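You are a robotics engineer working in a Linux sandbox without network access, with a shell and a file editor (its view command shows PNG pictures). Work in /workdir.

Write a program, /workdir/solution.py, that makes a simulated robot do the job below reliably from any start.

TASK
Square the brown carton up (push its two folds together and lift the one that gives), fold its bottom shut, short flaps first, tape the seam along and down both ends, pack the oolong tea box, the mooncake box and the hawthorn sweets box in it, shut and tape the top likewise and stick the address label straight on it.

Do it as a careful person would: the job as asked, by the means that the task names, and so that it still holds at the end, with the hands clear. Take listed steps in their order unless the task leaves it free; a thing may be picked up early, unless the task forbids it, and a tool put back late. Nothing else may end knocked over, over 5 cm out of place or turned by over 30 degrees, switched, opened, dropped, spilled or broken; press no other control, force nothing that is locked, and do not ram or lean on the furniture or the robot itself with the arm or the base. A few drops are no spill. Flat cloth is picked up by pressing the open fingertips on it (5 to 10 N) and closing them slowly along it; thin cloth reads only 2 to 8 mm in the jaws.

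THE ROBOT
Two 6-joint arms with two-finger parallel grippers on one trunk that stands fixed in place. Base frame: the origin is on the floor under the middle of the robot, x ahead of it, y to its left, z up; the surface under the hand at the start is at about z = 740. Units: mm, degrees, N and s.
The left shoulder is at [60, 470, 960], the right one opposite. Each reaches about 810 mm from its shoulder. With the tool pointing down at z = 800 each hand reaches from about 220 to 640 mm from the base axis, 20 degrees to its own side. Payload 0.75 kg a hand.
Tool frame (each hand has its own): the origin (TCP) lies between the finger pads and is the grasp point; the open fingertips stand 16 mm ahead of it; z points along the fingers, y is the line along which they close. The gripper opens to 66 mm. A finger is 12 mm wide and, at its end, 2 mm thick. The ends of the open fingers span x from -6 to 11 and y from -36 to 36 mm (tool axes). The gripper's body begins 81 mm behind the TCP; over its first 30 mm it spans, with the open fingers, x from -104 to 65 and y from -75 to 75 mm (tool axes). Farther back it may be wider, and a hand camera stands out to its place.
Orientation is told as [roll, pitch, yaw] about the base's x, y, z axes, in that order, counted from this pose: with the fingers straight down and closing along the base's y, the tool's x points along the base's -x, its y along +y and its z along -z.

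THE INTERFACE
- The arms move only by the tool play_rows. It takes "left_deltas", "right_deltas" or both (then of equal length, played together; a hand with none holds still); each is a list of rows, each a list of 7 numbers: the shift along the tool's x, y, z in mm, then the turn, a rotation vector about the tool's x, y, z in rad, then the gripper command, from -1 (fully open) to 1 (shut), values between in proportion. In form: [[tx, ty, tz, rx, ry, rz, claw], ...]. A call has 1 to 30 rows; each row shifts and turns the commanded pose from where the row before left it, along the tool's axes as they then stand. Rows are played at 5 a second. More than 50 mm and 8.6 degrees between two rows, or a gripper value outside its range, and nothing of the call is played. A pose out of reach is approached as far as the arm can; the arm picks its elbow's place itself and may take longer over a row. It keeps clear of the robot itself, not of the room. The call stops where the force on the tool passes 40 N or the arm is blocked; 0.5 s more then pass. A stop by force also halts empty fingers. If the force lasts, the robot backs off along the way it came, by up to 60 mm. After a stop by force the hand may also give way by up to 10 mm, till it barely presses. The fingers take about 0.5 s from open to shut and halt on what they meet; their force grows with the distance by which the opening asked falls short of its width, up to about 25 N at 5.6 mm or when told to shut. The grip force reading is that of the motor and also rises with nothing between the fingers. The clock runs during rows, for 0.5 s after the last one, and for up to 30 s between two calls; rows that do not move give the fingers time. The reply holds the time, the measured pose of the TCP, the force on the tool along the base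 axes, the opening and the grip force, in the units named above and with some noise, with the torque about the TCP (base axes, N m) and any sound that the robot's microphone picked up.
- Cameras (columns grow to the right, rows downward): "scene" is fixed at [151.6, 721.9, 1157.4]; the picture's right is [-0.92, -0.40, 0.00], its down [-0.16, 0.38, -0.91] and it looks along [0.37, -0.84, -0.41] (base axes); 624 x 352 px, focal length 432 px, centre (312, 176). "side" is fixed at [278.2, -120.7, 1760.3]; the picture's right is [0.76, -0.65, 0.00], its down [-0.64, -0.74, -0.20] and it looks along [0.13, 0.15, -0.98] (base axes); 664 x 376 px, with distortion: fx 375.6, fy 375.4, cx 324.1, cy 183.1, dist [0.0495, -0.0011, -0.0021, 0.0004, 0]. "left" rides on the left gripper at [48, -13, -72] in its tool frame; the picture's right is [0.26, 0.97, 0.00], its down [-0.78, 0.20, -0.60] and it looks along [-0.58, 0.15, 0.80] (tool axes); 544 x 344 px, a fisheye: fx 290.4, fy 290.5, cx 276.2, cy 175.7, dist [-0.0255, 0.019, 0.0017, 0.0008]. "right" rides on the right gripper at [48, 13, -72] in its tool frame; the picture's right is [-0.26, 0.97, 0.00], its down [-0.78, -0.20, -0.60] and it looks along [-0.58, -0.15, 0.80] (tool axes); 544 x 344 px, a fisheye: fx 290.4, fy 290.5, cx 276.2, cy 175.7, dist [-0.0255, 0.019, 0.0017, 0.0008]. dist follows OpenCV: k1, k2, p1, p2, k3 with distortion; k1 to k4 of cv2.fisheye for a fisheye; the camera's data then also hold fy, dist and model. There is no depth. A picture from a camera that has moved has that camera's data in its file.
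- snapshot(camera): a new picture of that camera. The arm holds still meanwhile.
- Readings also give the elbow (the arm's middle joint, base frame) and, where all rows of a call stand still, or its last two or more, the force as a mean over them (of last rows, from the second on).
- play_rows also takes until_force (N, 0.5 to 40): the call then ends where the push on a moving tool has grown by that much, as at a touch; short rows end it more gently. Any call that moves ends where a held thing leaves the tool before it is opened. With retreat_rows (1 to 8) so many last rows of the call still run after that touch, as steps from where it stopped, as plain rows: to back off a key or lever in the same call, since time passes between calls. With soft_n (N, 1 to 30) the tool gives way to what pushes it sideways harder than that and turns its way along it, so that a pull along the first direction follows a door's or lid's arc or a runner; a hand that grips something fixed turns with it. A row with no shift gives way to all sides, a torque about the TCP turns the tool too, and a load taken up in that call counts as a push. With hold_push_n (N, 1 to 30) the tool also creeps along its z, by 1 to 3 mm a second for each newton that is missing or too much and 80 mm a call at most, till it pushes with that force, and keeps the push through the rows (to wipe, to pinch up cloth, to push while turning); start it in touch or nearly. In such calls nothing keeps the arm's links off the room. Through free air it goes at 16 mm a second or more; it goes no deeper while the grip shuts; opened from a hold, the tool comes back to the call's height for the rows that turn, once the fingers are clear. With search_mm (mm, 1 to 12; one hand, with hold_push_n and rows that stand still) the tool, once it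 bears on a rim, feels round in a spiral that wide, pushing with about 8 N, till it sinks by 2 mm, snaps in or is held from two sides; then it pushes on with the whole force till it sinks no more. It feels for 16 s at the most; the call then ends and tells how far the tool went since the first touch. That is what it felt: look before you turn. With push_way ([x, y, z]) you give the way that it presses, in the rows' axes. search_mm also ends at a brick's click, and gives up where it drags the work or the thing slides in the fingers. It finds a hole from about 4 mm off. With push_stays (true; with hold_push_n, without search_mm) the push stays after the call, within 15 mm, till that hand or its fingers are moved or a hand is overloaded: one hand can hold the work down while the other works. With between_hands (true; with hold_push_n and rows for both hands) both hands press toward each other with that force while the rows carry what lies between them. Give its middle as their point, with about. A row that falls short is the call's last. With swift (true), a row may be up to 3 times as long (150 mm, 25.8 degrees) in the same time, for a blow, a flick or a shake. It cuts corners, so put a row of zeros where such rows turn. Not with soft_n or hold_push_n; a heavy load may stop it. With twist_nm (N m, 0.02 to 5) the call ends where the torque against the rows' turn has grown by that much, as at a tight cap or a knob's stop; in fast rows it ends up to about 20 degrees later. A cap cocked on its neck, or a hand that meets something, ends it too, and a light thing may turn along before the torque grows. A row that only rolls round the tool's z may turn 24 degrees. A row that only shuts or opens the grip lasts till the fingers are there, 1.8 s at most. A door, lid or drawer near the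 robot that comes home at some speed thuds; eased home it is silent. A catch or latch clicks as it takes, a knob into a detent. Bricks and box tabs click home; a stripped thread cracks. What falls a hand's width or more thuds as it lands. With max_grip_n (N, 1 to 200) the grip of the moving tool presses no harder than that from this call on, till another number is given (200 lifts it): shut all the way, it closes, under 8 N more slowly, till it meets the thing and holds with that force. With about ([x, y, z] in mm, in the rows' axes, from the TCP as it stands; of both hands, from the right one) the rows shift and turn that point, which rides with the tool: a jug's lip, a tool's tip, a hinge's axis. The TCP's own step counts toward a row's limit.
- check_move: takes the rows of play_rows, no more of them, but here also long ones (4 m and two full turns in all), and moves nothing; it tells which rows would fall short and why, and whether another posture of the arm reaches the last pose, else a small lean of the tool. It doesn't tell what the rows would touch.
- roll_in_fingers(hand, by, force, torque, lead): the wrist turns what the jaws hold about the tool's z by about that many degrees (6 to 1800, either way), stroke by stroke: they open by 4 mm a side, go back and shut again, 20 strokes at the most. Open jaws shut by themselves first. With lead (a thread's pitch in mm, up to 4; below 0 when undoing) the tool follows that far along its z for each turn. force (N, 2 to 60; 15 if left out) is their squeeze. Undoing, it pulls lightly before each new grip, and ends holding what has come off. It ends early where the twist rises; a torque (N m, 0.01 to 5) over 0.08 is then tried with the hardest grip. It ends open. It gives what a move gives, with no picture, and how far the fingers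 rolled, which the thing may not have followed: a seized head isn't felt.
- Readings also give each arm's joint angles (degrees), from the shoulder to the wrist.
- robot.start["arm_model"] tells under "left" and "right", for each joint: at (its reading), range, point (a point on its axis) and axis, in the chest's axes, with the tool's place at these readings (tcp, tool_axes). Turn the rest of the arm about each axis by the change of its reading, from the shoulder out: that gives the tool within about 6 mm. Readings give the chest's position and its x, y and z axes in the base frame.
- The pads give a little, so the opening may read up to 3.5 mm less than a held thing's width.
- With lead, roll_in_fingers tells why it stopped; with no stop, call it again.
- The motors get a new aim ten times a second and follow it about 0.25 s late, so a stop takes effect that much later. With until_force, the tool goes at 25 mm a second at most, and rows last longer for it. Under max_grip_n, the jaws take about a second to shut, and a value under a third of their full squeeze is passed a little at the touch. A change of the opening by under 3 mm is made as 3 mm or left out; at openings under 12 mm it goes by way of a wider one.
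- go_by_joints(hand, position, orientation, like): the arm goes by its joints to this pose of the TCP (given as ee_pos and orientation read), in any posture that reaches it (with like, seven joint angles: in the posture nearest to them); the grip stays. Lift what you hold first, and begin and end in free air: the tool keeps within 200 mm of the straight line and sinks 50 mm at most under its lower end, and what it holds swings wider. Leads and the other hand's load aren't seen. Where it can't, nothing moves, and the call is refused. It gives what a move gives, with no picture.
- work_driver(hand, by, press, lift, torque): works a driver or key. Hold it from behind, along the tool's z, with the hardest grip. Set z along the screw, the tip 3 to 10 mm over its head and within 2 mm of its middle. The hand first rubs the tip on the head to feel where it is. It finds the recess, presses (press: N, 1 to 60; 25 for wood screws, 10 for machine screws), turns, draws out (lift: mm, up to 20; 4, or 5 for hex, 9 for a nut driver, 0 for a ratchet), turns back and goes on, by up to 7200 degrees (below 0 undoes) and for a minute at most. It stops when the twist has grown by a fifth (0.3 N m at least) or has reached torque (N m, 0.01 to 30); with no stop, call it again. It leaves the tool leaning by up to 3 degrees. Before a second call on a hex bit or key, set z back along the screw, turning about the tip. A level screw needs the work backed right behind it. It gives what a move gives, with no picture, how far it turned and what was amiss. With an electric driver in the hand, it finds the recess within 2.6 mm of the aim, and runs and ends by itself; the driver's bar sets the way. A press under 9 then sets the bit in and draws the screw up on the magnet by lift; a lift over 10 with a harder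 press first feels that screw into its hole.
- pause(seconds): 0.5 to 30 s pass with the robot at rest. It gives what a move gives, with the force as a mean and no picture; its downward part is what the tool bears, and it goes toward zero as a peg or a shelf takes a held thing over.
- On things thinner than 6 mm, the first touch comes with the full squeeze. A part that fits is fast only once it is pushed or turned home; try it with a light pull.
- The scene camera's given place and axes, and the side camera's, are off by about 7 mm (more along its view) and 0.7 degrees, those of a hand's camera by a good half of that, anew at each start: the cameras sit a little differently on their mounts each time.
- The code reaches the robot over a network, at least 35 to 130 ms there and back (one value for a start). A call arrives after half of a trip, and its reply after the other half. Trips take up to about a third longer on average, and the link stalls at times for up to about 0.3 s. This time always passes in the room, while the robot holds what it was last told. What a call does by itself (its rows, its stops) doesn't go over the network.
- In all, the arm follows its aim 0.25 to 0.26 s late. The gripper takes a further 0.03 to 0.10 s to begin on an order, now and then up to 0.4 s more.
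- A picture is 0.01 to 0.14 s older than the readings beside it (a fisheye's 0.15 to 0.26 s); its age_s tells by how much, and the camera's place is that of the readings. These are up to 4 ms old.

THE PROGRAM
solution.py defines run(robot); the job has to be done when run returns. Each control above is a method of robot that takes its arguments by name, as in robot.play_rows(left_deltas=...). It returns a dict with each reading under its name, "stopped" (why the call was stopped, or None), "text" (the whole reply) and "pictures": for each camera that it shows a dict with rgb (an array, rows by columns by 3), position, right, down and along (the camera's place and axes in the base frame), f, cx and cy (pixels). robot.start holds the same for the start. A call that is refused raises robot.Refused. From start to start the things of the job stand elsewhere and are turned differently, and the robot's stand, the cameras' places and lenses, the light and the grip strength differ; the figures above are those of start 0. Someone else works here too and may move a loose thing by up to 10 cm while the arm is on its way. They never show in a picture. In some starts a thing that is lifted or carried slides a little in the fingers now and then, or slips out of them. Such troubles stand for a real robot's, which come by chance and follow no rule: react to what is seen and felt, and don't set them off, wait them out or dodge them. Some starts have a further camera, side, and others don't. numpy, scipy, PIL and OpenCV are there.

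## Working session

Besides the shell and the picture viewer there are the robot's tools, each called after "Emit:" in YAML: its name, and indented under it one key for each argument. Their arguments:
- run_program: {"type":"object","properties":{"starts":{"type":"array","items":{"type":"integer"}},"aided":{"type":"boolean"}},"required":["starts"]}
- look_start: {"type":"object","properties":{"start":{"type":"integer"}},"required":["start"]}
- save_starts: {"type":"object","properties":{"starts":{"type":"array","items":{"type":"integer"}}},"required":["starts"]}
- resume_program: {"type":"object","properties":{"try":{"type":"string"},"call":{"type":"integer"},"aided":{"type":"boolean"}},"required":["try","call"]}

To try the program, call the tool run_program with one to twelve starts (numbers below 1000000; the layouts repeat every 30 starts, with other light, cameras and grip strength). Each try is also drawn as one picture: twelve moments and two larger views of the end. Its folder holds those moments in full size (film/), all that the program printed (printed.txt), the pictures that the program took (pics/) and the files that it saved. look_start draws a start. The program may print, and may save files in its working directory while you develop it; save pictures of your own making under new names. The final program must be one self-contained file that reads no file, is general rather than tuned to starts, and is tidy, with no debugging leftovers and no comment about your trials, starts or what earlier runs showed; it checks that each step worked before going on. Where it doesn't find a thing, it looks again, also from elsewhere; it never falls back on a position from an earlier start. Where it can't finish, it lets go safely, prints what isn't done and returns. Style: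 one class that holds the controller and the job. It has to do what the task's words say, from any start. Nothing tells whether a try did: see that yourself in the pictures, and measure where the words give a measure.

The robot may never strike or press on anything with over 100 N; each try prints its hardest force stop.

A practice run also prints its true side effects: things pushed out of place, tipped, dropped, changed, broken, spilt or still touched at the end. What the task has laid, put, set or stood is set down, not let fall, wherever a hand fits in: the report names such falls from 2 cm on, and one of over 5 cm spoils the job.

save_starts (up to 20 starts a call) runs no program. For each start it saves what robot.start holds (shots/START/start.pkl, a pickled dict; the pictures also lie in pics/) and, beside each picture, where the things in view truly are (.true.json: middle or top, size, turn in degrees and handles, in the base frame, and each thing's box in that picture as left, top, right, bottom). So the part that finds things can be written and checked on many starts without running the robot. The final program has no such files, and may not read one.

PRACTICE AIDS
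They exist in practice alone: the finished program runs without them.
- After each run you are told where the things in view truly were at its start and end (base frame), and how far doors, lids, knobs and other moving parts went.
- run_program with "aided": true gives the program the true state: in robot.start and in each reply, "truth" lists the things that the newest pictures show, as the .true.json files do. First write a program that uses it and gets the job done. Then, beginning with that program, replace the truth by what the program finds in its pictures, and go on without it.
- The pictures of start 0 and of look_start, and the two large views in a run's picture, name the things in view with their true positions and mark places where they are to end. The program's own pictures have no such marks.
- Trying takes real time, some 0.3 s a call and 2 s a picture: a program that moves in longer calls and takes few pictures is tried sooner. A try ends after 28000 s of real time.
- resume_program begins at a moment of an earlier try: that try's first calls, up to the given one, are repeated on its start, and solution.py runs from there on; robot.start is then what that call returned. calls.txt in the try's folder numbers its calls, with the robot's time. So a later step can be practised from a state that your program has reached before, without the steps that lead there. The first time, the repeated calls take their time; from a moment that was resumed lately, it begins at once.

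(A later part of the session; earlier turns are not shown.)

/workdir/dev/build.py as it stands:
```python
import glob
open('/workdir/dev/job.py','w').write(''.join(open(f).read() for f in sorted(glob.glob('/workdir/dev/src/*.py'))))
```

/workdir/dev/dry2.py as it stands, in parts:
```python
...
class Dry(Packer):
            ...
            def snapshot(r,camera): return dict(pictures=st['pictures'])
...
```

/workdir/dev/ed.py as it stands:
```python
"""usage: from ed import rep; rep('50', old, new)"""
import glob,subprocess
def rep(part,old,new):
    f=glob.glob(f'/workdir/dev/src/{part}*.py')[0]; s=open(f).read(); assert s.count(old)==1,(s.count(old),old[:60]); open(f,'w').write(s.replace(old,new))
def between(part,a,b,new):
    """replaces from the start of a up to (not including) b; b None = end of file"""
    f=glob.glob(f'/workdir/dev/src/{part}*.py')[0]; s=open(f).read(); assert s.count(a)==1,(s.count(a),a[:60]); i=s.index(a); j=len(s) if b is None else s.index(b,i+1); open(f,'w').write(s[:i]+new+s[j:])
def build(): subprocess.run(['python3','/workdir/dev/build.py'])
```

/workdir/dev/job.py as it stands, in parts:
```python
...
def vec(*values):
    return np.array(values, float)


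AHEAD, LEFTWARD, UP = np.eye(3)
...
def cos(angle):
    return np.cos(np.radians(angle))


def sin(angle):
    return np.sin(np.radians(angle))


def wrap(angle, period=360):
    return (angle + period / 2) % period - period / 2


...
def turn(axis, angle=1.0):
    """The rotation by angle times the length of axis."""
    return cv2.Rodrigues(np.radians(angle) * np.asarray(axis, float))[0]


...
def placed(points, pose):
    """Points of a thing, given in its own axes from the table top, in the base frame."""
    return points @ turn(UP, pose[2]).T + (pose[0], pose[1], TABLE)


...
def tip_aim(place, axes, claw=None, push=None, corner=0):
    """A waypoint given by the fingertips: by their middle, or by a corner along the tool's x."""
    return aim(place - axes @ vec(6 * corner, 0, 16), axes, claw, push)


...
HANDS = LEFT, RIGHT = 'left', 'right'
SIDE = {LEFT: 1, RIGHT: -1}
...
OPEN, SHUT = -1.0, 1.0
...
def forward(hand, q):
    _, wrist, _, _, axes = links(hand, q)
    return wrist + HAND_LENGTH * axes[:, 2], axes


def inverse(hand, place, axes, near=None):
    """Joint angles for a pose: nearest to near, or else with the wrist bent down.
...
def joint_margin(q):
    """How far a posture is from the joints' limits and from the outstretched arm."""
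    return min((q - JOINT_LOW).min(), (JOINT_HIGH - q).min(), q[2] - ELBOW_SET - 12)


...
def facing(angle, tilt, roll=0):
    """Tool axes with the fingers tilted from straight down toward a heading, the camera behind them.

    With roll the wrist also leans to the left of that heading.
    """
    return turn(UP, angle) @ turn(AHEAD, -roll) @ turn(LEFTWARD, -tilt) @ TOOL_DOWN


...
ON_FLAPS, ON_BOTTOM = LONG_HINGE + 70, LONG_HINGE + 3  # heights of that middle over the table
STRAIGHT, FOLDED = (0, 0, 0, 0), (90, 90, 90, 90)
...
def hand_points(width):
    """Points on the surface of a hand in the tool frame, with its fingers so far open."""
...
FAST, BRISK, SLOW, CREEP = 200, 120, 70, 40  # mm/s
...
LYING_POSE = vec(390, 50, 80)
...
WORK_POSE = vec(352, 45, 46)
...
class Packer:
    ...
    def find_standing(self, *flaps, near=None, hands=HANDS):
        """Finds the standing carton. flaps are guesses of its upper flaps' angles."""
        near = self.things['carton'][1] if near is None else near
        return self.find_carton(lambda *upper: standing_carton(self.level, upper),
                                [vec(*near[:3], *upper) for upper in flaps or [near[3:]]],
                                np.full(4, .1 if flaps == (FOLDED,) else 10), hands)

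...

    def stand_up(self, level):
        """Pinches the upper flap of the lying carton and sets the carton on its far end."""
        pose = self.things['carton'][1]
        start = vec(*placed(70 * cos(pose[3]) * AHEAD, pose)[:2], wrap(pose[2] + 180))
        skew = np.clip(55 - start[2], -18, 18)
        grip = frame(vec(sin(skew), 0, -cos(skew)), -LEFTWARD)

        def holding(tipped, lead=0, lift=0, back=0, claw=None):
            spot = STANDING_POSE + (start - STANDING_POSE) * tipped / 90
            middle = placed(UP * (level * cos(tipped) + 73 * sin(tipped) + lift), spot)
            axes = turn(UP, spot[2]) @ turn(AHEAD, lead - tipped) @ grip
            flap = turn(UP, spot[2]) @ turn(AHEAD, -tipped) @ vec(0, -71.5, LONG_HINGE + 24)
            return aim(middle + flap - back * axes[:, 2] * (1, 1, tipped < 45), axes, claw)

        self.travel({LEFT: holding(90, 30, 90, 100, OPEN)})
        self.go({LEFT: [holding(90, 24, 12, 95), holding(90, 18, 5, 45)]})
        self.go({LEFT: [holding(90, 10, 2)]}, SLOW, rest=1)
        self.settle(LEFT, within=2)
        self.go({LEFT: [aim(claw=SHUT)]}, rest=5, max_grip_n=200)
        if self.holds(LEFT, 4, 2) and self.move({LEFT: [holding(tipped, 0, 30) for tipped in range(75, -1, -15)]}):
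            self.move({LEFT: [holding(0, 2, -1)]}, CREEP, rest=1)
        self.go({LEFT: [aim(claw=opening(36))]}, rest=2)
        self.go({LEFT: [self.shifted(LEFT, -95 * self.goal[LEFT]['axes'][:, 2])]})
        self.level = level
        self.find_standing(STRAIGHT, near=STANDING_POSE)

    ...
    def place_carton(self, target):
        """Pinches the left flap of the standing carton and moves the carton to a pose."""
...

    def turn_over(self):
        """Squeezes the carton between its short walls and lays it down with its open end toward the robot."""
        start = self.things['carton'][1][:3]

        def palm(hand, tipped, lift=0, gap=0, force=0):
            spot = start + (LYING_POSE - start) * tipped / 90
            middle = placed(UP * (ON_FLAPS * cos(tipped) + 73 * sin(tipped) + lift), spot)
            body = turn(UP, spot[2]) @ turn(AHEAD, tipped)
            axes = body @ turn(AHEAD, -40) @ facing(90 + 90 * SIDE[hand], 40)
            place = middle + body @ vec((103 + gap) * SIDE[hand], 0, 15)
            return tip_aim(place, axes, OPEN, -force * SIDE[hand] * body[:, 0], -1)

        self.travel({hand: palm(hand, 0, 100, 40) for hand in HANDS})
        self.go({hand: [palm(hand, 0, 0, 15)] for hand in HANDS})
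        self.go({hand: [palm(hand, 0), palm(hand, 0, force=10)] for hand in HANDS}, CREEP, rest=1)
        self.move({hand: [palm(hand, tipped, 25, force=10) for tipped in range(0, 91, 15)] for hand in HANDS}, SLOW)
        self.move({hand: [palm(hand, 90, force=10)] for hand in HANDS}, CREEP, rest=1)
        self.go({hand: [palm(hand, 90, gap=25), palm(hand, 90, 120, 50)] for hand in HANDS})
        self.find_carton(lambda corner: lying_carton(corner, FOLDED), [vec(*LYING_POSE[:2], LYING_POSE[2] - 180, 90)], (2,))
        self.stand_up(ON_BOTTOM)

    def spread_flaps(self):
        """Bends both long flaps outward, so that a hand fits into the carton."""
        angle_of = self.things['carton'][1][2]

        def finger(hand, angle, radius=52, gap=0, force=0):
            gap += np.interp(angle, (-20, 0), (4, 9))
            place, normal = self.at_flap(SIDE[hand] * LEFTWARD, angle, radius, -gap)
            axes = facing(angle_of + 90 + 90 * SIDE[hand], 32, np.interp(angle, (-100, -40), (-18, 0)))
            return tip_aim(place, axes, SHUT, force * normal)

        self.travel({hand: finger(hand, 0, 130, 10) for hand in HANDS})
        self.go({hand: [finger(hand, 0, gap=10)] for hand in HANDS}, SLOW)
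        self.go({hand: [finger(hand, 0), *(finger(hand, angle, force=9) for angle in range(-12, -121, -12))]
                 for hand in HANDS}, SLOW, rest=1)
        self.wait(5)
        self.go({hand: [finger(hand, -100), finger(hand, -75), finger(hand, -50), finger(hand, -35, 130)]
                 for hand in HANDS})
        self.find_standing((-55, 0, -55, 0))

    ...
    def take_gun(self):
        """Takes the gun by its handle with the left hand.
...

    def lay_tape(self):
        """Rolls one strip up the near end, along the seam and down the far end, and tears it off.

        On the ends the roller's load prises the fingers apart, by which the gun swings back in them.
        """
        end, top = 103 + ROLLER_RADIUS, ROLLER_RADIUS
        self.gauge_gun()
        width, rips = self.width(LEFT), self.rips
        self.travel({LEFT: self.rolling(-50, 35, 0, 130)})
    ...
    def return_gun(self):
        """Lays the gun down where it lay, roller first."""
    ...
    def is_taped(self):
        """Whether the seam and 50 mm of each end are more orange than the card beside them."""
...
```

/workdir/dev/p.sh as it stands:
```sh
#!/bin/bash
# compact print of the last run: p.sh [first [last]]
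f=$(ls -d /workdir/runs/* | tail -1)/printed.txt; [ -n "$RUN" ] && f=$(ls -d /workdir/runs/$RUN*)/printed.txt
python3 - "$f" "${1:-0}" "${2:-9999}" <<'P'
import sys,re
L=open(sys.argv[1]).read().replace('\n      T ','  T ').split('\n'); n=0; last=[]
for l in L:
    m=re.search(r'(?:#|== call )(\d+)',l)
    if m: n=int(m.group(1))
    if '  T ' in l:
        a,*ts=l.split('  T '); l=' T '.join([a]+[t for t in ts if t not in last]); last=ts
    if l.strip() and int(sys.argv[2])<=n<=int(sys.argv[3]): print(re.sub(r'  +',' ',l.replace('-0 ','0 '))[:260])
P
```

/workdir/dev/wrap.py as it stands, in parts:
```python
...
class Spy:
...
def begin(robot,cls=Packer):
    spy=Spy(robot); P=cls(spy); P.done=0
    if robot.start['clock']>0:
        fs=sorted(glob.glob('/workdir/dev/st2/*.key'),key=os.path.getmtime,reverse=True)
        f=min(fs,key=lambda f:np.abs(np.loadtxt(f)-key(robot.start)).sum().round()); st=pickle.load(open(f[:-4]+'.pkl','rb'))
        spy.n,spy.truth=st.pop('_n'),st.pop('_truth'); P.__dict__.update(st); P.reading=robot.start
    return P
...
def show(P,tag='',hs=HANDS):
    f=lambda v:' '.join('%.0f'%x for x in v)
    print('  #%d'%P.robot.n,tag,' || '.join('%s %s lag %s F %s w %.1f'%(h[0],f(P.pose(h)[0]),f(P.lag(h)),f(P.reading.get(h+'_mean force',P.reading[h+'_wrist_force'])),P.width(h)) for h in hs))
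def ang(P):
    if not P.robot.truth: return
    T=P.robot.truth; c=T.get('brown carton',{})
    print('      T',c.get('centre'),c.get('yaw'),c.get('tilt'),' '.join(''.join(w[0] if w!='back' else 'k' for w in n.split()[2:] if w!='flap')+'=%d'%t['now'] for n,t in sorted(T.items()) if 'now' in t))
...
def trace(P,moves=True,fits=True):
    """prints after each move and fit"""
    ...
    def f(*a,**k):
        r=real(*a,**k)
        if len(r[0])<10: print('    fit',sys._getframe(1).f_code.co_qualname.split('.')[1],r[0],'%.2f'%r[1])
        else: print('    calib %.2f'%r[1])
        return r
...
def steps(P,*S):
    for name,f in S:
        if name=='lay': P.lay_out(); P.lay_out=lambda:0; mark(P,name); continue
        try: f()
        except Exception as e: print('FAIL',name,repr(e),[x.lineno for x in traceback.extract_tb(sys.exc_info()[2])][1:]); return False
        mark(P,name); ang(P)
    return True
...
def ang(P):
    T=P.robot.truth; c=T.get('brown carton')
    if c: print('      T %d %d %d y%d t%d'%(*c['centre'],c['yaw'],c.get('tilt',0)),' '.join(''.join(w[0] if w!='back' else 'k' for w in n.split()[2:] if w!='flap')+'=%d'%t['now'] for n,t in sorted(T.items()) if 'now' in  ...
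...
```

```bash
cd /workdir; cat > /tmp/t4.py <<'E'
import sys; sys.path.insert(0,'/workdir/dev')
from job import *
np.set_printoptions(precision=0,suppress=True,linewidth=170)
def path(start,LY,roll,tilt,hand):
    out=[]
    for tipped,lift,gap in [(0,100,40),(0,0,15),(0,0,-8)]+[(t,25,-8) for t in range(0,91,15)]+[(90,0,-8),(90,0,25),(90,120,50)]:
        spot = start + (LY - start) * tipped / 90
        middle = placed(UP * (ON_FLAPS * cos(tipped) + 73 * sin(tipped) + lift), spot)
        body = turn(UP, spot[2]) @ turn(AHEAD, tipped)
        axes = body @ turn(AHEAD, -roll) @ facing(90 + 90 * SIDE[hand], tilt)
        place = middle + body @ vec((103 + gap) * SIDE[hand], 0, 15)
        w=tip_aim(place, axes, OPEN, None, -1); out.append(inverse(hand,w['place'],w['axes'],out[-1] if out else None))
    return np.array(out)
if __name__=='__main__':
  for h in HANDS: print(h); print(path(WORK_POSE,LYING_POSE,40,40,h))
  for roll,tilt in (40,40),(30,40),(35,35),(30,35),(25,40),(30,30):
    print(roll,tilt,[[(round(min(joint_margin(q) for q in Q)),round(np.abs(Q[:,4]).min())) for Q in (path(WORK_POSE+d,LYING_POSE,roll,tilt,h) for h in HANDS)] for d in ((0,0,0),(-20,20,-6),(20,-20,6))])
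E
python3 /tmp/t4.py
```

```text
left
[[  19.   21.   92.   59.   67. -155.]
 [  22.   30.  100.   68.   57. -170.]
 [  25.   28.  102.   70.   55. -171.]
 [  25.   26.  101.   68.   56. -166.]
 [  26.   25.   94.   53.   60. -139.]
 [  27.   28.   86.   45.   69. -117.]
 [  27.   33.   78.   41.   78. -100.]
 [  26.   40.   71.   41.   87.  -87.]
 [  24.   47.   65.   45.   94.  -76.]
 [  22.   56.   61.   50.   99.  -67.]
 [  22.   59.   60.   50.   98.  -69.]
 [  19.   58.   63.   47.   99.  -72.]
 [  16.   45.   63.   48.  110.  -64.]]
right
[[-87.  11. 107.  61.  65. -56.]
 [-85.  25. 108.  69.  57. -70.]
 [-83.  28. 103.  69.  57. -67.]
 [-83.  25. 103.  67.  58. -63.]
 [-75.  15. 110.  61.  39. -58.]
 [-64.  10. 113.  36.  21. -33.]
 [-53.  12. 112. -32.  20.  36.]
 [-43.  19. 106. -59.  37.  62.]
 [-36.  31.  96. -64.  56.  66.]
 [-32.  47.  80. -65.  73.  62.]
 [-32.  50.  80. -66.  72.  64.]
 [-29.  47.  87. -65.  73.  69.]
 [-26.  30.  90. -61.  80.  58.]]
40 40 [[(4, 55), (20, 20)], [(2, 60), (20, 17)], [(7, 49), (20, 16)]]
30 40 [[(4, 58), (15, 17)], [(4, 63), (15, 19)], [(4, 53), (15, 17)]]
35 35 [[(5, 50), (16, 26)], [(5, 55), (16, 27)], [(5, 45), (16, 24)]]
30 35 [[(1, 53), (13, 25)], [(1, 58), (13, 27)], [(1, 48), (13, 25)]]
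25 40 [[(1, 61), (13, 17)], [(1, 66), (13, 17)], [(1, 57), (13, 19)]]
30 30 [[(-3, 48), (10, 33)], [(-3, 52), (10, 34)], [(-3, 43), (10, 33)]]
```

```bash
cd /workdir; cat > /tmp/t5.py <<'E'
from t4 import *
def low(start,LY,roll,tilt,hand):
    m=99
    for q in path(start,LY,roll,tilt,hand):
        p,Q=forward(hand,q); X=p+hand_points(66)@Q.T; m=min(m,(X[:,2]-TABLE).min(),np.maximum(X[:,0]-192,X[:,2]-TABLE-95).min())
    return round(m)
for roll,tilt in (40,40),(45,40),(50,40),(40,45),(45,45),(50,45),(45,50),(40,50),(35,50):
    print(roll,tilt,[[(round(min(joint_margin(q) for q in Q)),round(np.abs(Q[:,4]).min())) for Q in (path(WORK_POSE+d,LYING_POSE,roll,tilt,h) for h in HANDS)] for d in ((0,0,0),(-20,20,-6),(20,-20,6))],[low(WORK_POSE,LYING_POSE,roll,tilt,h) for h in HANDS])
E
cd /tmp; python3 t5.py
```

```text
40 40 [[(4, 55), (20, 20)], [(2, 60), (20, 17)], [(7, 49), (20, 16)]] [41, 20]
45 40 [[(-5, 54), (23, 17)], [(-6, 59), (23, 16)], [(-3, 48), (23, 18)]] [43, 19]
50 40 [[(-14, 54), (25, 16)], [(-15, 59), (25, 17)], [(-14, 48), (25, 16)]] [45, 15]
40 45 [[(4, 60), (22, 14)], [(2, 66), (22, 10)], [(5, 55), (22, 8)]] [41, 19]
45 45 [[(-5, 60), (24, 10)], [(-6, 65), (24, 8)], [(-4, 54), (24, 11)]] [42, 16]
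50 45 [[(-13, 59), (26, 7)], [(-14, 64), (26, 9)], [(-13, 54), (26, 10)]] [44, 12]
45 50 [[(-4, 66), (25, 7)], [(-6, 71), (25, 1)], [(-4, 60), (25, 9)]] [42, 12]
40 50 [[(3, 66), (23, 11)], [(1, 71), (23, 6)], [(5, 61), (23, 4)]] [40, 16]
35 50 [[(11, 67), (21, 7)], [(9, 72), (21, 10)], [(11, 62), (21, 1)]] [35, 19]
```

```bash
cd /tmp; sed -i 's/for roll,tilt in (40,40).*/for roll,tilt in (30,50),(32,55),(30,55),(28,58),(40,35),(45,35),(45,32):/' t5.py; python3 t5.py
```

```text
30 50 [[(9, 69), (19, 2)], [(9, 74), (19, 10)], [(9, 64), (19, 6)]] [28, 22]
32 55 [[(11, 74), (-119, 10)], [(11, 79), (20, 14)], [(11, 68), (-119, 10)]] [27, 19]
30 55 [[(11, 74), (-120, 9)], [(11, 79), (20, 13)], [(11, 69), (-120, 11)]] [24, 19]
28 58 [[(11, 78), (-118, 14)], [(11, 83), (-118, 16)], [(11, 73), (-118, 16)]] [20, 19]
40 35 [[(6, 48), (19, 27)], [(3, 54), (19, 25)], [(8, 43), (19, 24)]] [42, 23]
45 35 [[(-5, 48), (21, 25)], [(-7, 53), (21, 24)], [(-3, 42), (21, 25)]] [43, 19]
45 32 [[(-5, 44), (20, 30)], [(-7, 49), (20, 29)], [(-3, 38), (20, 30)]] [44, 21]
```

```bash
cd /workdir; python3 - <<'E'
import sys; sys.path.insert(0,'dev')
from ed import *
rep('50',"""            axes = body @ turn(AHEAD, -40) @ facing(90 + 90 * SIDE[hand], 40)
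""","""            roll, tilt = (35, 50) if hand == LEFT else (40, 37)
            axes = body @ turn(AHEAD, -roll) @ facing(90 + 90 * SIDE[hand], tilt)
""")
build()
E
cat > solution.py <<'E'
import sys; sys.path.insert(0,'/workdir/dev')
from wrap import *
def run(robot):
    P=begin(robot); trace(P,('turn_over','stand_up','spread_flaps','lay_tape'),True); self=P
    P.extra=lambda:(ang(P) if P.gun_grip is None else None)
    def rest():
        self.find_standing(FOLDED,(90,90,50,90),hands=(LEFT,));self.find_standing(FOLDED,hands=(LEFT,))
        self.take_gun(); self.lay_tape(); self.return_gun(); self.find_standing(FOLDED)
        print('taped',self.is_taped(),(100*self.tape_seen).round())
    try:
        steps(P,('seal',rest),('turn',P.turn_over),('place',lambda:P.place_carton(WORK_POSE)),('spread',P.spread_flaps))
    except Exception as e: print('FAIL',repr(e),traceback.format_exc())
    print('\n'*3000)
E
```

```text
(no output)
```

Emit:
resume_program:
  try: "065_start7"
  call: 172
  aided: true

```text
start 7: the program ran to its end; ended at 452 s after 112 calls; force stops 2, the hardest at 62 N; side effects: none; picture: runs/066_start7/film.png
truly, at the start (base frame, mm): brown carton middle [420.0, 109.0, 742.0], turned -88.0 degrees; oolong tea box middle [336.0, -268.0, 760.0], turned 60.0 degrees; brown carton inside top [375.0, 107.0, 813.0], turned -88.0 degrees; mooncake box middle [459.0, -354.0, 758.0], turned 76.0 degrees; hawthorn sweets box middle [320.0, -436.0, 756.0], turned -87.0 degrees; address label middle [651.0, -282.0, 815.0], turned -79.0 degrees; brown carton left bottom flap middle [336.0, 135.0, 748.0], turned to 0.0 degrees (shut 90.0, open 0.0); brown carton front bottom flap middle [334.0, 105.0, 742.0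], turned to 0.0 degrees (shut 90.0, open 0.0); brown carton left wall middle [419.0, 139.0, 748.0], turned to 2.0 degrees (shut 90.0, open 0.0); brown carton back bottom flap middle [339.0, -35.0, 751.0], turned to 0.0 degrees (shut 90.0, open 0.0); brown carton back wall middle [426.0, -31.0, 751.0], turned to 178.0 degrees (shut 90.0, open 0.0); brown carton right bottom flap middle [345.0, -65.0, 744.0], turned to -0.0 degrees (shut 90.0, open 0.0); brown carton left top flap middle [501.0, 142.0, 748.0], turned to 0.0 degrees (shut 90.0, open 0.0); brown carton front top flap middle [506.0, 112.0, 742.0], turned to 0.0 degrees (shut 90.0, open 0.0); brown carton right wall middle [427.0, -62.0, 744.0], turned to 2.0 degrees (shut 90.0, open 0.0); brown carton back top flap middle [512.0, -28.0, 751.0], turned to 0.0 degrees (shut 90.0, open 0.0)
truly, at the end (base frame, mm): brown carton middle [407.0, -20.0, 857.0], turned -113.0 degrees; oolong tea box middle [294.0, -269.0, 760.0], turned 119.0 degrees; brown carton inside top [472.0, -48.0, 904.0], turned -113.0 degrees; mooncake box middle [459.0, -354.0, 758.0], turned 76.0 degrees; hawthorn sweets box middle [320.0, -436.0, 756.0], turned -87.0 degrees; address label middle [651.0, -282.0, 815.0], turned -79.0 degrees; brown carton right bottom flap middle [446.0, -111.0, 906.0], turned to 90.0 degrees (shut 90.0, open 0.0); brown carton right wall middle [433.0, -144.0, 859.0], turned to 88.6 degrees (shut 90.0, open 0.0); brown carton front bottom flap middle [439.0, -34.0, 909.0], turned to 90.3 degrees (shut 90.0, open 0.0); brown carton back bottom flap middle [504.0, -65.0, 911.0], turned to 90.3 degrees (shut 90.0, open 0.0); brown carton right top flap middle [435.0, -144.0, 777.0], turned to 0.4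 degrees (shut 90.0, open 0.0); brown carton left bottom flap middle [497.0, 12.0, 906.0], turned to 90.0 degrees (shut 90.0, open 0.0); brown carton back wall middle [538.0, -79.0, 861.0], turned to 91.4 degrees (shut 90.0, open 0.0); red tape gun middle [435.0, 357.0, 769.0], turned 11.0 degrees; brown carton left wall middle [512.0, 44.0, 859.0], turned to 88.6 degrees (shut 90.0, open 0.0); brown carton front top flap middle [387.0, -12.0, 780.0], turned to -42.9 degrees (shut 90.0, open 0.0)
truly, parts that move: brown carton left bottom flap turns from 90 (shut) to 0 (open) degrees: 0 at the start, 0 to 91.9 on the way, 90 at the end; brown carton front bottom flap turns from 90 (shut) to 0 (open) degrees: 0 at the start, -0.1 to 90.4 on the way, 90.3 at the end; brown carton left wall turns from 90 (shut) to 0 (open) degrees: 2 at the start, 2 to 89 on the way, 88.6 at the end; brown carton back bottom flap turns from 90 (shut) to 0 (open) degrees: 0 at the start, -1.4 to 90.4 on the way, 90.3 at the end; brown carton back wall turns from 90 (shut) to 0 (open) degrees: 178 at the start, 91 to 178 on the way, 91.4 at the end; brown carton right bottom flap turns from 90 (shut) to 0 (open) degrees: -0 at the start, -0 to 91.2 on the way, 90 at the end; brown carton left top flap turns from 90 (shut) to 0 (open) degrees: 0 at the start, 0 to 0 on the way, -0 at the end; brown carton front top flap turns from 90 (shut) to 0 (open) degrees: 0 at the start, -83.3 to 3.9 on the way, -42.9 at the end
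```

```bash
cd /workdir; dev/p.sh
```

```text
 fit find_carton [348.4 44.3 47.1 92.3 88.9 100.8 109.2] 0.85
 fit find_carton [348.6 44.2 47.1 161.2 86.8 93.6 96.7] 0.85
 fit find_carton [348.5 44.7 47.3 90. 90. 90. 90. ] 0.84
 fit find_gun [436.5 355.4 12.6] 0.66
 fit take_gun [438.4 355.6 11.7] 0.85
 fit gauge_gun [ 4.4 -0. 0.6 -1.9 1.8 -0. ] 0.79
 #198 lay_tape:1392 l 206 64 1148 lag 0 -1 -1 F 0 6 -8 w 21.8
 #199 lay_tape:1393 l 219 -71 1113 lag 2 0 1 F -1 7 -7 w 21.8
 #200 lay_tape:1395 l 235 -96 1049 lag 0 0 5 F 0 -6 -2 w 21.8
 #201 lay_tape:1396 l 267 -76 1034 lag 19 6 -10 F -2 -12 -3 w 23.7
 !!#202 ['heard: rip']
 #202 lay_tape:1397 l 263 -77 1106 lag 15 6 1 F -2 8 -7 w 23.0
 #203 lay_tape:1401 l 262 -78 1136 lag 14 5 2 F -2 9 -8 w 22.1
 !!#204 ['heard: rip']
 #204 lay_tape:1403 l 272 -56 1118 lag 0 1 -4 F 0 -7 8 w 21.8
 #205 lay_tape:1406 r 392 -72 1001 lag 2 1 0 F 4 4 -1 w 60.2
 !!#206 ['heard: rip, rip, rip, rip']
 #206 lay_tape:1407 l 388 69 1122 lag -1 0 -4 F 2 -3 5 w 21.8
 !!#209 ['heard: rip, rip']
 !!#210 ['heard: rip']
 #210 lay_tape:1409 l 549 241 944 lag -7 -11 3 F 3 6 -1 w 23.0
 !!#211 ['heard: snap']
 #211 lay_tape:1413 l 568 264 1045 lag 1 1 -7 F 1 0 -6 w 23.0
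 #212 lay_tape:1414 l 528 217 1143 lag 4 0 -6 F 0 0 -7 w 23.0 || r 299 -14 1018 lag -2 0 -3 F 0 0 -3 w 60.2
 fit find_carton [347.2 41.5 47.1 90. 90. 90. 90. ] 0.85
taped True [126. 128. 119. 73. 70. 78. 78. 76. 74. 70. 73. 67. 45. 47. 50.]
== call 232 t=371 seal T 296 94 861 y-133 t90 kb=90 fb=90 lb=90 lw=88 rb=91
 #233 turn_over:1282 l 454 162 979 lag 1 2 -1 F -5 1 0 w 65.9 || r 235 -71 986 lag 0 -1 3 F -1 -3 1 w 65.9
 #234 turn_over:1283 l 440 141 881 lag 4 0 1 F 1 0 2 w 65.9 || r 251 -53 886 lag -2 -2 3 F 0 -4 1 w 65.9
 #235 turn_over:1284 l 423 128 876 lag -3 -3 -4 F 12 6 -1 w 65.9 || r 265 -41 885 lag 2 0 2 F -8 -10 2 w 65.9 T 292 91 861 y-131 t90 kb=90 fb=90 lb=90 lw=88 rb=90
 !!#236 ['stopped in row 25 (right hand): the force on the tool passed its limit at 62 N (the readings are from after the stop); the commanded pose is now the measured one']
 #236 turn_over:1285 l 430 145 894 lag 0 0 0 F 5 0 5 w 65.9 || r 380 -57 907 lag 0 0 0 F 3 -1 6 w 65.9 T 302 83 861 y-117 t90 kb=90 kt=9 fb=90 lb=90 lw=88 rb=90
 !!#237 ['stopped in row 11 (right hand): the force on the tool passed its limit at 40 N (the readings are from after the stop); the commanded pose is now the measured one']
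 #237 turn_over:1286 l 439 142 891 lag 0 0 0 F 3 -1 6 w 65.9 || r 392 -53 901 lag 0 0 0 F 3 -1 5 w 65.9 T 304 82 861 y-117 t90 kb=90 kt=10 fb=90 lb=90 lw=88 rb=90
 #238 turn_over:1287 l 440 214 942 lag 1 1 6 F -1 0 -2 w 65.9 || r 383 -116 945 lag 1 3 6 F 1 1 -2 w 65.9 T 270 47 861 y-109 t90 kb=90 kt=5 fb=90 lb=90 lw=88 rb=90
 fit find_carton [ 380.9 5.1 -110.1 92.3] 0.50
 fit find_carton [ 381.3 5.4 -109.3 80.5] 0.44
 fit find_carton [ 381.2 5.5 -109.8 92.2] 0.65
 fit find_carton [ 381. 5.9 -109.7 75. ] 0.52
 #251 stand_up:1176 l 240 86 974 lag -2 0 0 F 0 0 2 w 65.9
 #252 stand_up:1177 l 274 61 887 lag -2 3 -2 F -1 3 3 w 65.9 T 278 46 861 y-110 t90 kb=90 kt=5 fb=90 lb=90 lw=88 rb=90
 #253 stand_up:1178 l 310 34 886 lag -1 1 0 F -2 3 3 w 65.9 T 320 20 861 y-111 t90 kb=90 kt=5 fb=90 lb=90 lw=88 rb=90
 #254 stand_up:1180 l 313 31 891 lag 2 -3 5 F 0 1 3 w 0.0 T 335 13 861 y-112 t90 kb=90 kt=5 fb=90 lb=90 lw=88 rb=90
 #255 stand_up:1183 l 313 31 889 lag 2 -2 3 F 0 0 2 w 35.8
 #256 stand_up:1184 l 235 90 900 lag 0 2 -3 F 0 -3 -4 w 35.8
 fit find_carton [397.9 -14.1 69.6 -1.6 -12.9 1.7 -4.2] 0.71
== call 262 t=420 turn
 fit find_carton [401.1 -15.4 67.2 -2.1 0. -17.6 -5.6] 0.70
 fit find_carton [385.2 11.6 44.4 1.9 -16.8 -10.2 -15. ] 0.11
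 fit find_carton [471.4 -52.4 66.9 4. 0.9 0.1 0.9] 0.58
FAIL place RuntimeError('the left hand does not reach [394. 20. 997.]') [11, 1208, 694, 631, 75, 605]
```

```bash
cd /workdir; ls runs/066_start7/film; grep -n "23[3-9] " runs/066_start7/calls.txt; ls runs/066_start7/pics | tr '\n' ' '
```

```text
00_246s.png
01_269s.png
02_270s.png
03_290s.png
04_321s.png
05_342s.png
06_368s.png
07_370s.png
08_394s.png
09_418s.png
10_438s.png
11_452s.png
233:233 374.6 s play_rows
234:234 376.2 s play_rows
235:235 378.2 s play_rows
236:236 383.7 s play_rows
237:237 386.4 s play_rows
238:238 389.0 s play_rows
239:239 389.9 s go_by_joints
209_left.json 209_left.png 210_scene.json 210_scene.png 211_side.json 211_side.png 213_left.json 213_left.png 214_scene.json 214_scene.png 215_side.json 215_side.png 217_left.json 217_left.png 218_scene.json 218_scene.png 219_side.json 219_side.png 221_left.json 221_left.png 233_scene.json 233_scene.png 262_left.json 262_left.png 263_right.json 263_right.png 264_scene.json 264_scene.png 265_side.json 265_side.png 267_left.json 267_left.png 268_right.json 268_right.png 269_scene.json 269_scene.png 270_side.json 270_side.png 282_left.json 282_left.png 283_right.json 283_right.png 284_scene.json 284_scene.png 285_side.json 285_side.png 287_left.json 287_left.png 288_right.json 288_right.png 289_scene.json 289_scene.png 290_side.json 290_side.png 298_left.json 298_left.png 299_right.json 299_right.png 300_scene.json 300_scene.png 301_side.json 301_side.png 310_left.json 310_left.png 311_right.json 311_right.png 312_scene.json 312_scene.png 313_side.json 313_side.png 321_left.json 321_left.png 322_right.json 322_right.png 323_scene.json 323_scene.png 324_side.json 324_side.png 
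```

View /workdir/runs/066_start7/film.png

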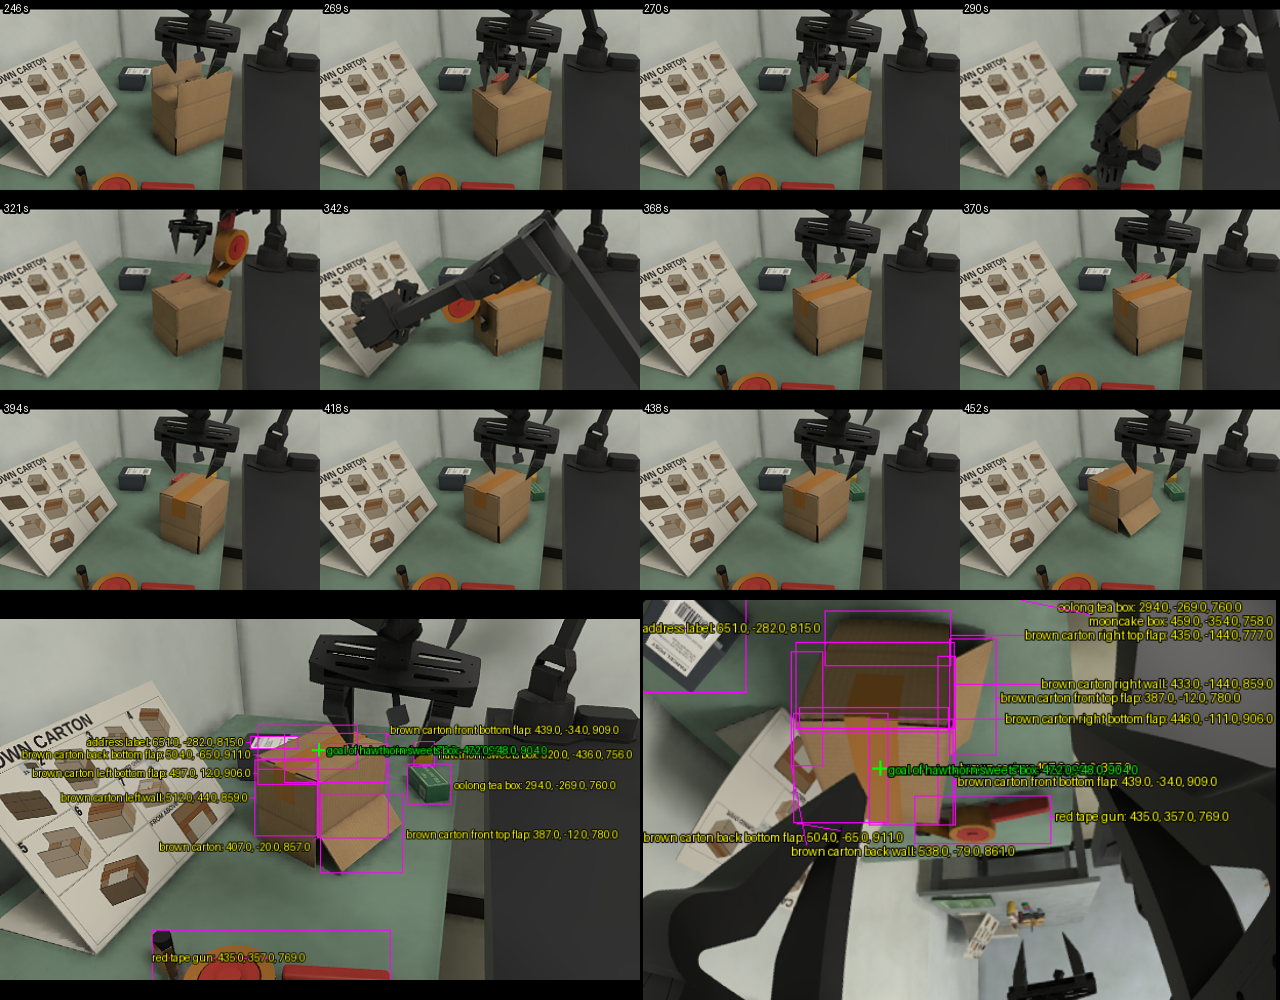

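```bash
cd /workdir; cat >> dev/wrap.py <<'E'
def fine(P,names,per=1,pics=False):
    """plays the waypoints of these methods one by one, with prints"""
    mv=P.move; P._shots=[]
    def split(paths,*a,**k):
        stack=[f.name for f in traceback.extract_stack()]
        if not set(stack)&set(names) or set(stack)&{'travel','insist'}: return mv(paths,*a,**k)
        n=len(next(iter(paths.values())))
        for i in range(0,n,per):
            r=mv({h:w[i:i+per] for h,w in paths.items()},*a,**(k if i+per>=n else {**k,'rest':0})); show(P,'',list(paths)); ang(P)
            if pics: P._shots.append([P.robot.snapshot(camera=c)['pictures'][c]['rgb'] for c in pics])
            if not r: return False
        return True
    P.move=split
def sheet(P,name,w=320,cols=4):
    ims=[cv2.resize(im[...,::-1],(w,w*9//16),interpolation=cv2.INTER_AREA) for s in P._shots for im in s]
    ims+=[ims[0]*0]*(-len(ims)%cols); cv2.imwrite(name,np.vstack([np.hstack(ims[i:i+cols]) for i in range(0,len(ims),cols)]))
E
cat > solution.py <<'E'
import sys; sys.path.insert(0,'/workdir/dev')
from wrap import *
def run(robot):
    P=begin(robot); trace(P,False,True); self=P; fine(P,('turn_over',),1,('scene','side'))
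    def stop(*a,**k): raise RuntimeError('enough')
    P.find_carton=stop
    try:
        steps(P,('turn',P.turn_over))
    except Exception as e: print('FAIL',repr(e),traceback.format_exc())
    sheet(P,'/workdir/v/s.png',cols=4)
    print('\n'*3000)
E
```

```text
(no output)
```

Emit:
resume_program:
  try: "066_start7"
  call: 232
  aided: true

```text
start 7: the program ran to its end; ended at 376 s after 4 calls; force stops 0; side effects: none; picture: runs/067_start7/film.png
truly, at the start (base frame, mm): brown carton middle [420.0, 109.0, 742.0], turned -88.0 degrees; oolong tea box middle [336.0, -268.0, 760.0], turned 60.0 degrees; brown carton inside top [375.0, 107.0, 813.0], turned -88.0 degrees; mooncake box middle [459.0, -354.0, 758.0], turned 76.0 degrees; hawthorn sweets box middle [320.0, -436.0, 756.0], turned -87.0 degrees; address label middle [651.0, -282.0, 815.0], turned -79.0 degrees; brown carton left bottom flap middle [336.0, 135.0, 748.0], turned to 0.0 degrees (shut 90.0, open 0.0); brown carton front bottom flap middle [334.0, 105.0, 742.0], turned to 0.0 degrees (shut 90.0, open 0.0); brown carton left wall middle [419.0, 139.0, 748.0], turned to 2.0 degrees (shut 90.0, open 0.0); brown carton back bottom flap middle [339.0, -35.0, 751.0], turned to 0.0 degrees (shut 90.0, open 0.0); brown carton back wall middle [426.0, -31.0, 751.0], turned to 178.0 degrees (shut 90.0, open 0.0); brown carton right bottom flap middle [345.0, -65.0, 744.0], turned to -0.0 degrees (shut 90.0, open 0.0); brown carton left top flap middle [501.0, 142.0, 748.0], turned to 0.0 degrees (shut 90.0, open 0.0); brown carton front top flap middle [506.0, 112.0, 742.0], turned to 0.0 degrees (shut 90.0, open 0.0); brown carton right wall middle [427.0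, -62.0, 744.0], turned to 2.0 degrees (shut 90.0, open 0.0); brown carton back top flap middle [512.0, -28.0, 751.0], turned to 0.0 degrees (shut 90.0, open 0.0)
truly, at the end (base frame, mm): brown carton middle [296.0, 94.0, 861.0], turned -133.0 degrees; oolong tea box middle [294.0, -269.0, 760.0], turned 119.0 degrees; brown carton inside top [349.0, 45.0, 906.0], turned -133.0 degrees; mooncake box middle [459.0, -354.0, 758.0], turned 76.0 degrees; hawthorn sweets box middle [320.0, -436.0, 756.0], turned -87.0 degrees; address label middle [651.0, -282.0, 815.0], turned -79.0 degrees; brown carton left wall middle [417.0, 119.0, 861.0], turned to 88.6 degrees (shut 90.0, open 0.0); brown carton right wall middle [279.0, -31.0, 861.0], turned to 88.6 degrees (shut 90.0, open 0.0); brown carton right bottom flap middle [304.0, -5.0, 908.0], turned to 91.0 degrees (shut 90.0, open 0.0); brown carton left bottom flap middle [392.0, 93.0, 908.0], turned to 90.8 degrees (shut 90.0, open 0.0); brown carton left top flap middle [417.0, 119.0, 779.0], turned to -0.0 degrees (shut 90.0, open 0.0); brown carton right top flap middle [279.0, -31.0, 779.0], turned to -0.0 degrees (shut 90.0, open 0.0); brown carton front bottom flap middle [322.0, 69.0, 912.0], turned to 90.4 degrees (shut 90.0, open 0.0); brown carton back bottom flap middle [373.0, 18.0, 912.0], turned to 90.4 degrees (shut 90.0, open 0.0); brown carton back wall middle [400.0, -6.0, 861.0], turned to 91.4 degrees (shut 90.0, open 0.0); brown carton front top flap middle [297.0, 93.0, 775.0], turned to 1.5 degrees (shut 90.0, open 0.0)
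truly, parts that move: brown carton left bottom flap turns from 90 (shut) to 0 (open) degrees: 0 at the start, 0 to 91.9 on the way, 90.8 at the end; brown carton front bottom flap turns from 90 (shut) to 0 (open) degrees: 0 at the start, 0 to 90.4 on the way, 90.4 at the end; brown carton left wall turns from 90 (shut) to 0 (open) degrees: 2 at the start, 2 to 88.6 on the way, 88.6 at the end; brown carton back bottom flap turns from 90 (shut) to 0 (open) degrees: 0 at the start, 0 to 90.4 on the way, 90.4 at the end; brown carton back wall turns from 90 (shut) to 0 (open) degrees: 178 at the start, 91.4 to 178 on the way, 91.4 at the end; brown carton right bottom flap turns from 90 (shut) to 0 (open) degrees: -0 at the start, -0 to 91.2 on the way, 91 at the end; brown carton left top flap turns from 90 (shut) to 0 (open) degrees: 0 at the start, 0 to 0 on the way, -0 at the end; brown carton front top flap turns from 90 (shut) to 0 (open) degrees: 0 at the start, 0 to 3.9 on the way, 1.5 at the end
```

```bash
cd /workdir; dev/p.sh
```

```text
 #234 l 439 141 882 lag 3 -1 1 F 1 1 2 w 65.9 || r 251 -53 886 lag -2 -2 3 F -1 -4 2 w 65.9 T 296 94 861 y-133 t90 kb=90 fb=90 lb=90 lw=88 rb=91
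FAIL turn TypeError("Packer.move() got multiple values for argument 'rest'") [1284, 631, 136, 75]
```

View /workdir/v/s.png

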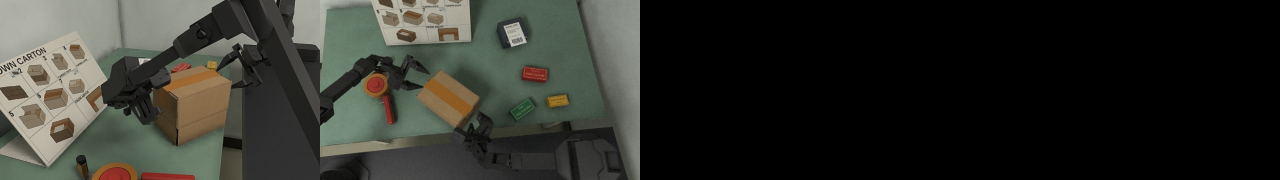

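```bash
cd /workdir; python3 - <<'E'
s=open('dev/wrap.py').read()
s=s.replace("""    def split(paths,*a,**k):
        stack=""","""    def split(paths,speed=BRISK,rest=0,**k):
        a=(speed,); k['rest']=rest
        stack=""")
open('dev/wrap.py','w').write(s)
E
```

```text
(no output)
```

Emit:
resume_program:
  try: "066_start7"
  call: 232
  aided: true

```text
start 7: the program ran to its end; ended at 396 s after 37 calls; force stops 2, the hardest at 40 N; side effects: none; picture: runs/068_start7/film.png
truly, at the start (base frame, mm): brown carton middle [420.0, 109.0, 742.0], turned -88.0 degrees; oolong tea box middle [336.0, -268.0, 760.0], turned 60.0 degrees; brown carton inside top [375.0, 107.0, 813.0], turned -88.0 degrees; mooncake box middle [459.0, -354.0, 758.0], turned 76.0 degrees; hawthorn sweets box middle [320.0, -436.0, 756.0], turned -87.0 degrees; address label middle [651.0, -282.0, 815.0], turned -79.0 degrees; brown carton left bottom flap middle [336.0, 135.0, 748.0], turned to 0.0 degrees (shut 90.0, open 0.0); brown carton front bottom flap middle [334.0, 105.0, 742.0], turned to 0.0 degrees (shut 90.0, open 0.0); brown carton left wall middle [419.0, 139.0, 748.0], turned to 2.0 degrees (shut 90.0, open 0.0); brown carton back bottom flap middle [339.0, -35.0, 751.0], turned to 0.0 degrees (shut 90.0, open 0.0); brown carton back wall middle [426.0, -31.0, 751.0], turned to 178.0 degrees (shut 90.0, open 0.0); brown carton right bottom flap middle [345.0, -65.0, 744.0], turned to -0.0 degrees (shut 90.0, open 0.0); brown carton left top flap middle [501.0, 142.0, 748.0], turned to 0.0 degrees (shut 90.0, open 0.0); brown carton front top flap middle [506.0, 112.0, 742.0], turned to 0.0 degrees (shut 90.0, open 0.0); brown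 carton right wall middle [427.0, -62.0, 744.0], turned to 2.0 degrees (shut 90.0, open 0.0); brown carton back top flap middle [512.0, -28.0, 751.0], turned to 0.0 degrees (shut 90.0, open 0.0)
truly, at the end (base frame, mm): brown carton middle [287.0, 65.0, 861.0], turned -108.0 degrees; oolong tea box middle [294.0, -269.0, 760.0], turned 119.0 degrees; brown carton inside top [355.0, 42.0, 906.0], turned -108.0 degrees; mooncake box middle [459.0, -354.0, 758.0], turned 76.0 degrees; hawthorn sweets box middle [320.0, -436.0, 756.0], turned -87.0 degrees; address label middle [651.0, -282.0, 815.0], turned -79.0 degrees; brown carton left wall middle [387.0, 137.0, 861.0], turned to 88.6 degrees (shut 90.0, open 0.0); brown carton left bottom flap middle [375.0, 104.0, 908.0], turned to 90.2 degrees (shut 90.0, open 0.0); brown carton right bottom flap middle [334.0, -22.0, 908.0], turned to 90.3 degrees (shut 90.0, open 0.0); brown carton back bottom flap middle [388.0, 28.0, 912.0], turned to 90.4 degrees (shut 90.0, open 0.0); brown carton right wall middle [322.0, -56.0, 861.0], turned to 88.6 degrees (shut 90.0, open 0.0); brown carton left top flap middle [387.0, 137.0, 779.0], turned to -0.0 degrees (shut 90.0, open 0.0); brown carton back wall middle [422.0, 16.0, 861.0], turned to 91.4 degrees (shut 90.0, open 0.0); brown carton front bottom flap middle [321.0, 54.0, 912.0], turned to 90.3 degrees (shut 90.0, open 0.0); red tape gun middle [435.0, 357.0, 769.0], turned 11.0 degrees; brown carton right top flap middle [322.0, -56.0, 779.0], turned to -0.1 degrees (shut 90.0, open 0.0)
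truly, parts that move: brown carton left bottom flap turns from 90 (shut) to 0 (open) degrees: 0 at the start, 0 to 90.8 on the way, 90.2 at the end; brown carton front bottom flap turns from 90 (shut) to 0 (open) degrees: 0 at the start, 0 to 90.4 on the way, 90.3 at the end; brown carton left wall turns from 90 (shut) to 0 (open) degrees: 2 at the start, 2 to 88.6 on the way, 88.6 at the end; brown carton back bottom flap turns from 90 (shut) to 0 (open) degrees: 0 at the start, 0 to 90.4 on the way, 90.4 at the end; brown carton back wall turns from 90 (shut) to 0 (open) degrees: 178 at the start, 91.4 to 178 on the way, 91.4 at the end; brown carton right bottom flap turns from 90 (shut) to 0 (open) degrees: -0 at the start, -0 to 91 on the way, 90.3 at the end; brown carton left top flap turns from 90 (shut) to 0 (open) degrees: 0 at the start, 0 to 0 on the way, -0 at the end; brown carton front top flap turns from 90 (shut) to 0 (open) degrees: 0 at the start, 0 to 1.5 on the way, 1.3 at the end
```

```bash
cd /workdir; dev/p.sh
```

```text
 #234 l 440 141 882 lag 3 -1 1 F 1 1 2 w 65.9 || r 251 -53 886 lag -2 -2 3 F -1 -4 2 w 65.9 T 296 94 861 y-133 t90 kb=90 fb=90 lb=90 lw=88 rb=91
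 #237 l 427 130 876 lag 1 0 -5 F 6 -2 -2 w 65.9 || r 262 -43 885 lag 0 -3 2 F -2 -4 0 w 65.9
 #240 l 422 128 876 lag -4 -3 -5 F 12 5 -2 w 65.9 || r 264 -40 884 lag 1 0 1 F -8 -12 1 w 65.9 T 293 90 861 y-131 t90 kb=90 fb=90 lb=90 lw=88 rb=90
 #243 l 420 128 900 lag -6 -3 -5 F 5 6 -3 w 65.9 || r 266 -43 905 lag 3 -2 -3 F -5 -7 -2 w 65.9 T 292 87 861 y-129 t90 kb=90 fb=90 lb=90 lw=88 rb=90
 #246 l 424 134 915 lag -5 -3 -5 F 5 8 -2 w 65.9 || r 282 -48 923 lag -1 3 -1 F -5 -2 -1 w 65.9 T 293 89 861 y-126 t90 kb=90 fb=90 lb=90 lw=88 rb=90
 #249 l 418 128 926 lag -13 -14 1 F -5 3 0 w 65.9 || r 307 -54 933 lag 2 4 5 F 1 4 -1 w 65.9 T 288 83 861 y-121 t90 kb=90 fb=90 lb=90 lw=88 rb=90
 #252 l 420 133 922 lag -12 -14 3 F -6 4 1 w 65.9 || r 328 -59 934 lag 2 6 12 F -4 -5 3 w 65.9 T 290 82 861 y-120 t90 kb=90 fb=90 lb=90 lw=88 rb=90
 #255 l 425 141 907 lag -8 -12 6 F -3 4 2 w 65.9 || r 352 -59 941 lag 3 9 36 F -9 -12 21 w 64.3 T 300 83 861 y-118 t90 kb=90 kt=6 fb=90 lb=90 lw=88 rb=90
 !!#258 ['stopped in row 4 (right hand): the force on the tool passed its limit at 40 N (the readings are from after the stop); the commanded pose is now the measured one']
 #258 l 430 145 897 lag 0 0 0 F 0 2 4 w 65.9 || r 378 -56 945 lag 0 0 0 F -2 -3 6 w 65.0 T 309 79 861 y-117 t91 kb=90 kt=13 fb=90 lb=90 lw=88 rb=90
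 !!#261 ['stopped in row 16 (right hand): the force on the tool passed its limit at 40 N (the readings are from after the stop); the commanded pose is now the measured one']
 #261 l 440 142 890 lag 0 0 0 F 4 -1 5 w 65.9 || r 398 -53 902 lag 0 0 0 F 2 -1 5 w 65.9 T 310 79 861 y-117 t90 kb=90 kt=7 fb=90 lb=90 lw=88 rb=90
 #264 l 437 185 830 lag 2 -3 14 F 2 -1 1 w 65.9 || r 405 -75 897 lag 18 19 78 F 1 2 39 w 66.2 T 313 59 869 y-115 t91 kb=90 kt=18 fb=90 lb=90 lw=88 rb=90
 #267 l 437 208 951 lag -1 -5 14 F -1 -1 -2 w 65.9 || r 394 -111 1013 lag 12 8 74 F 0 -1 -2 w 65.6 T 287 65 861 y-108 t90 kb=90 kt=18 fb=90 lb=90 lw=88 rb=90
FAIL turn RuntimeError('enough') [1288, 5]
```

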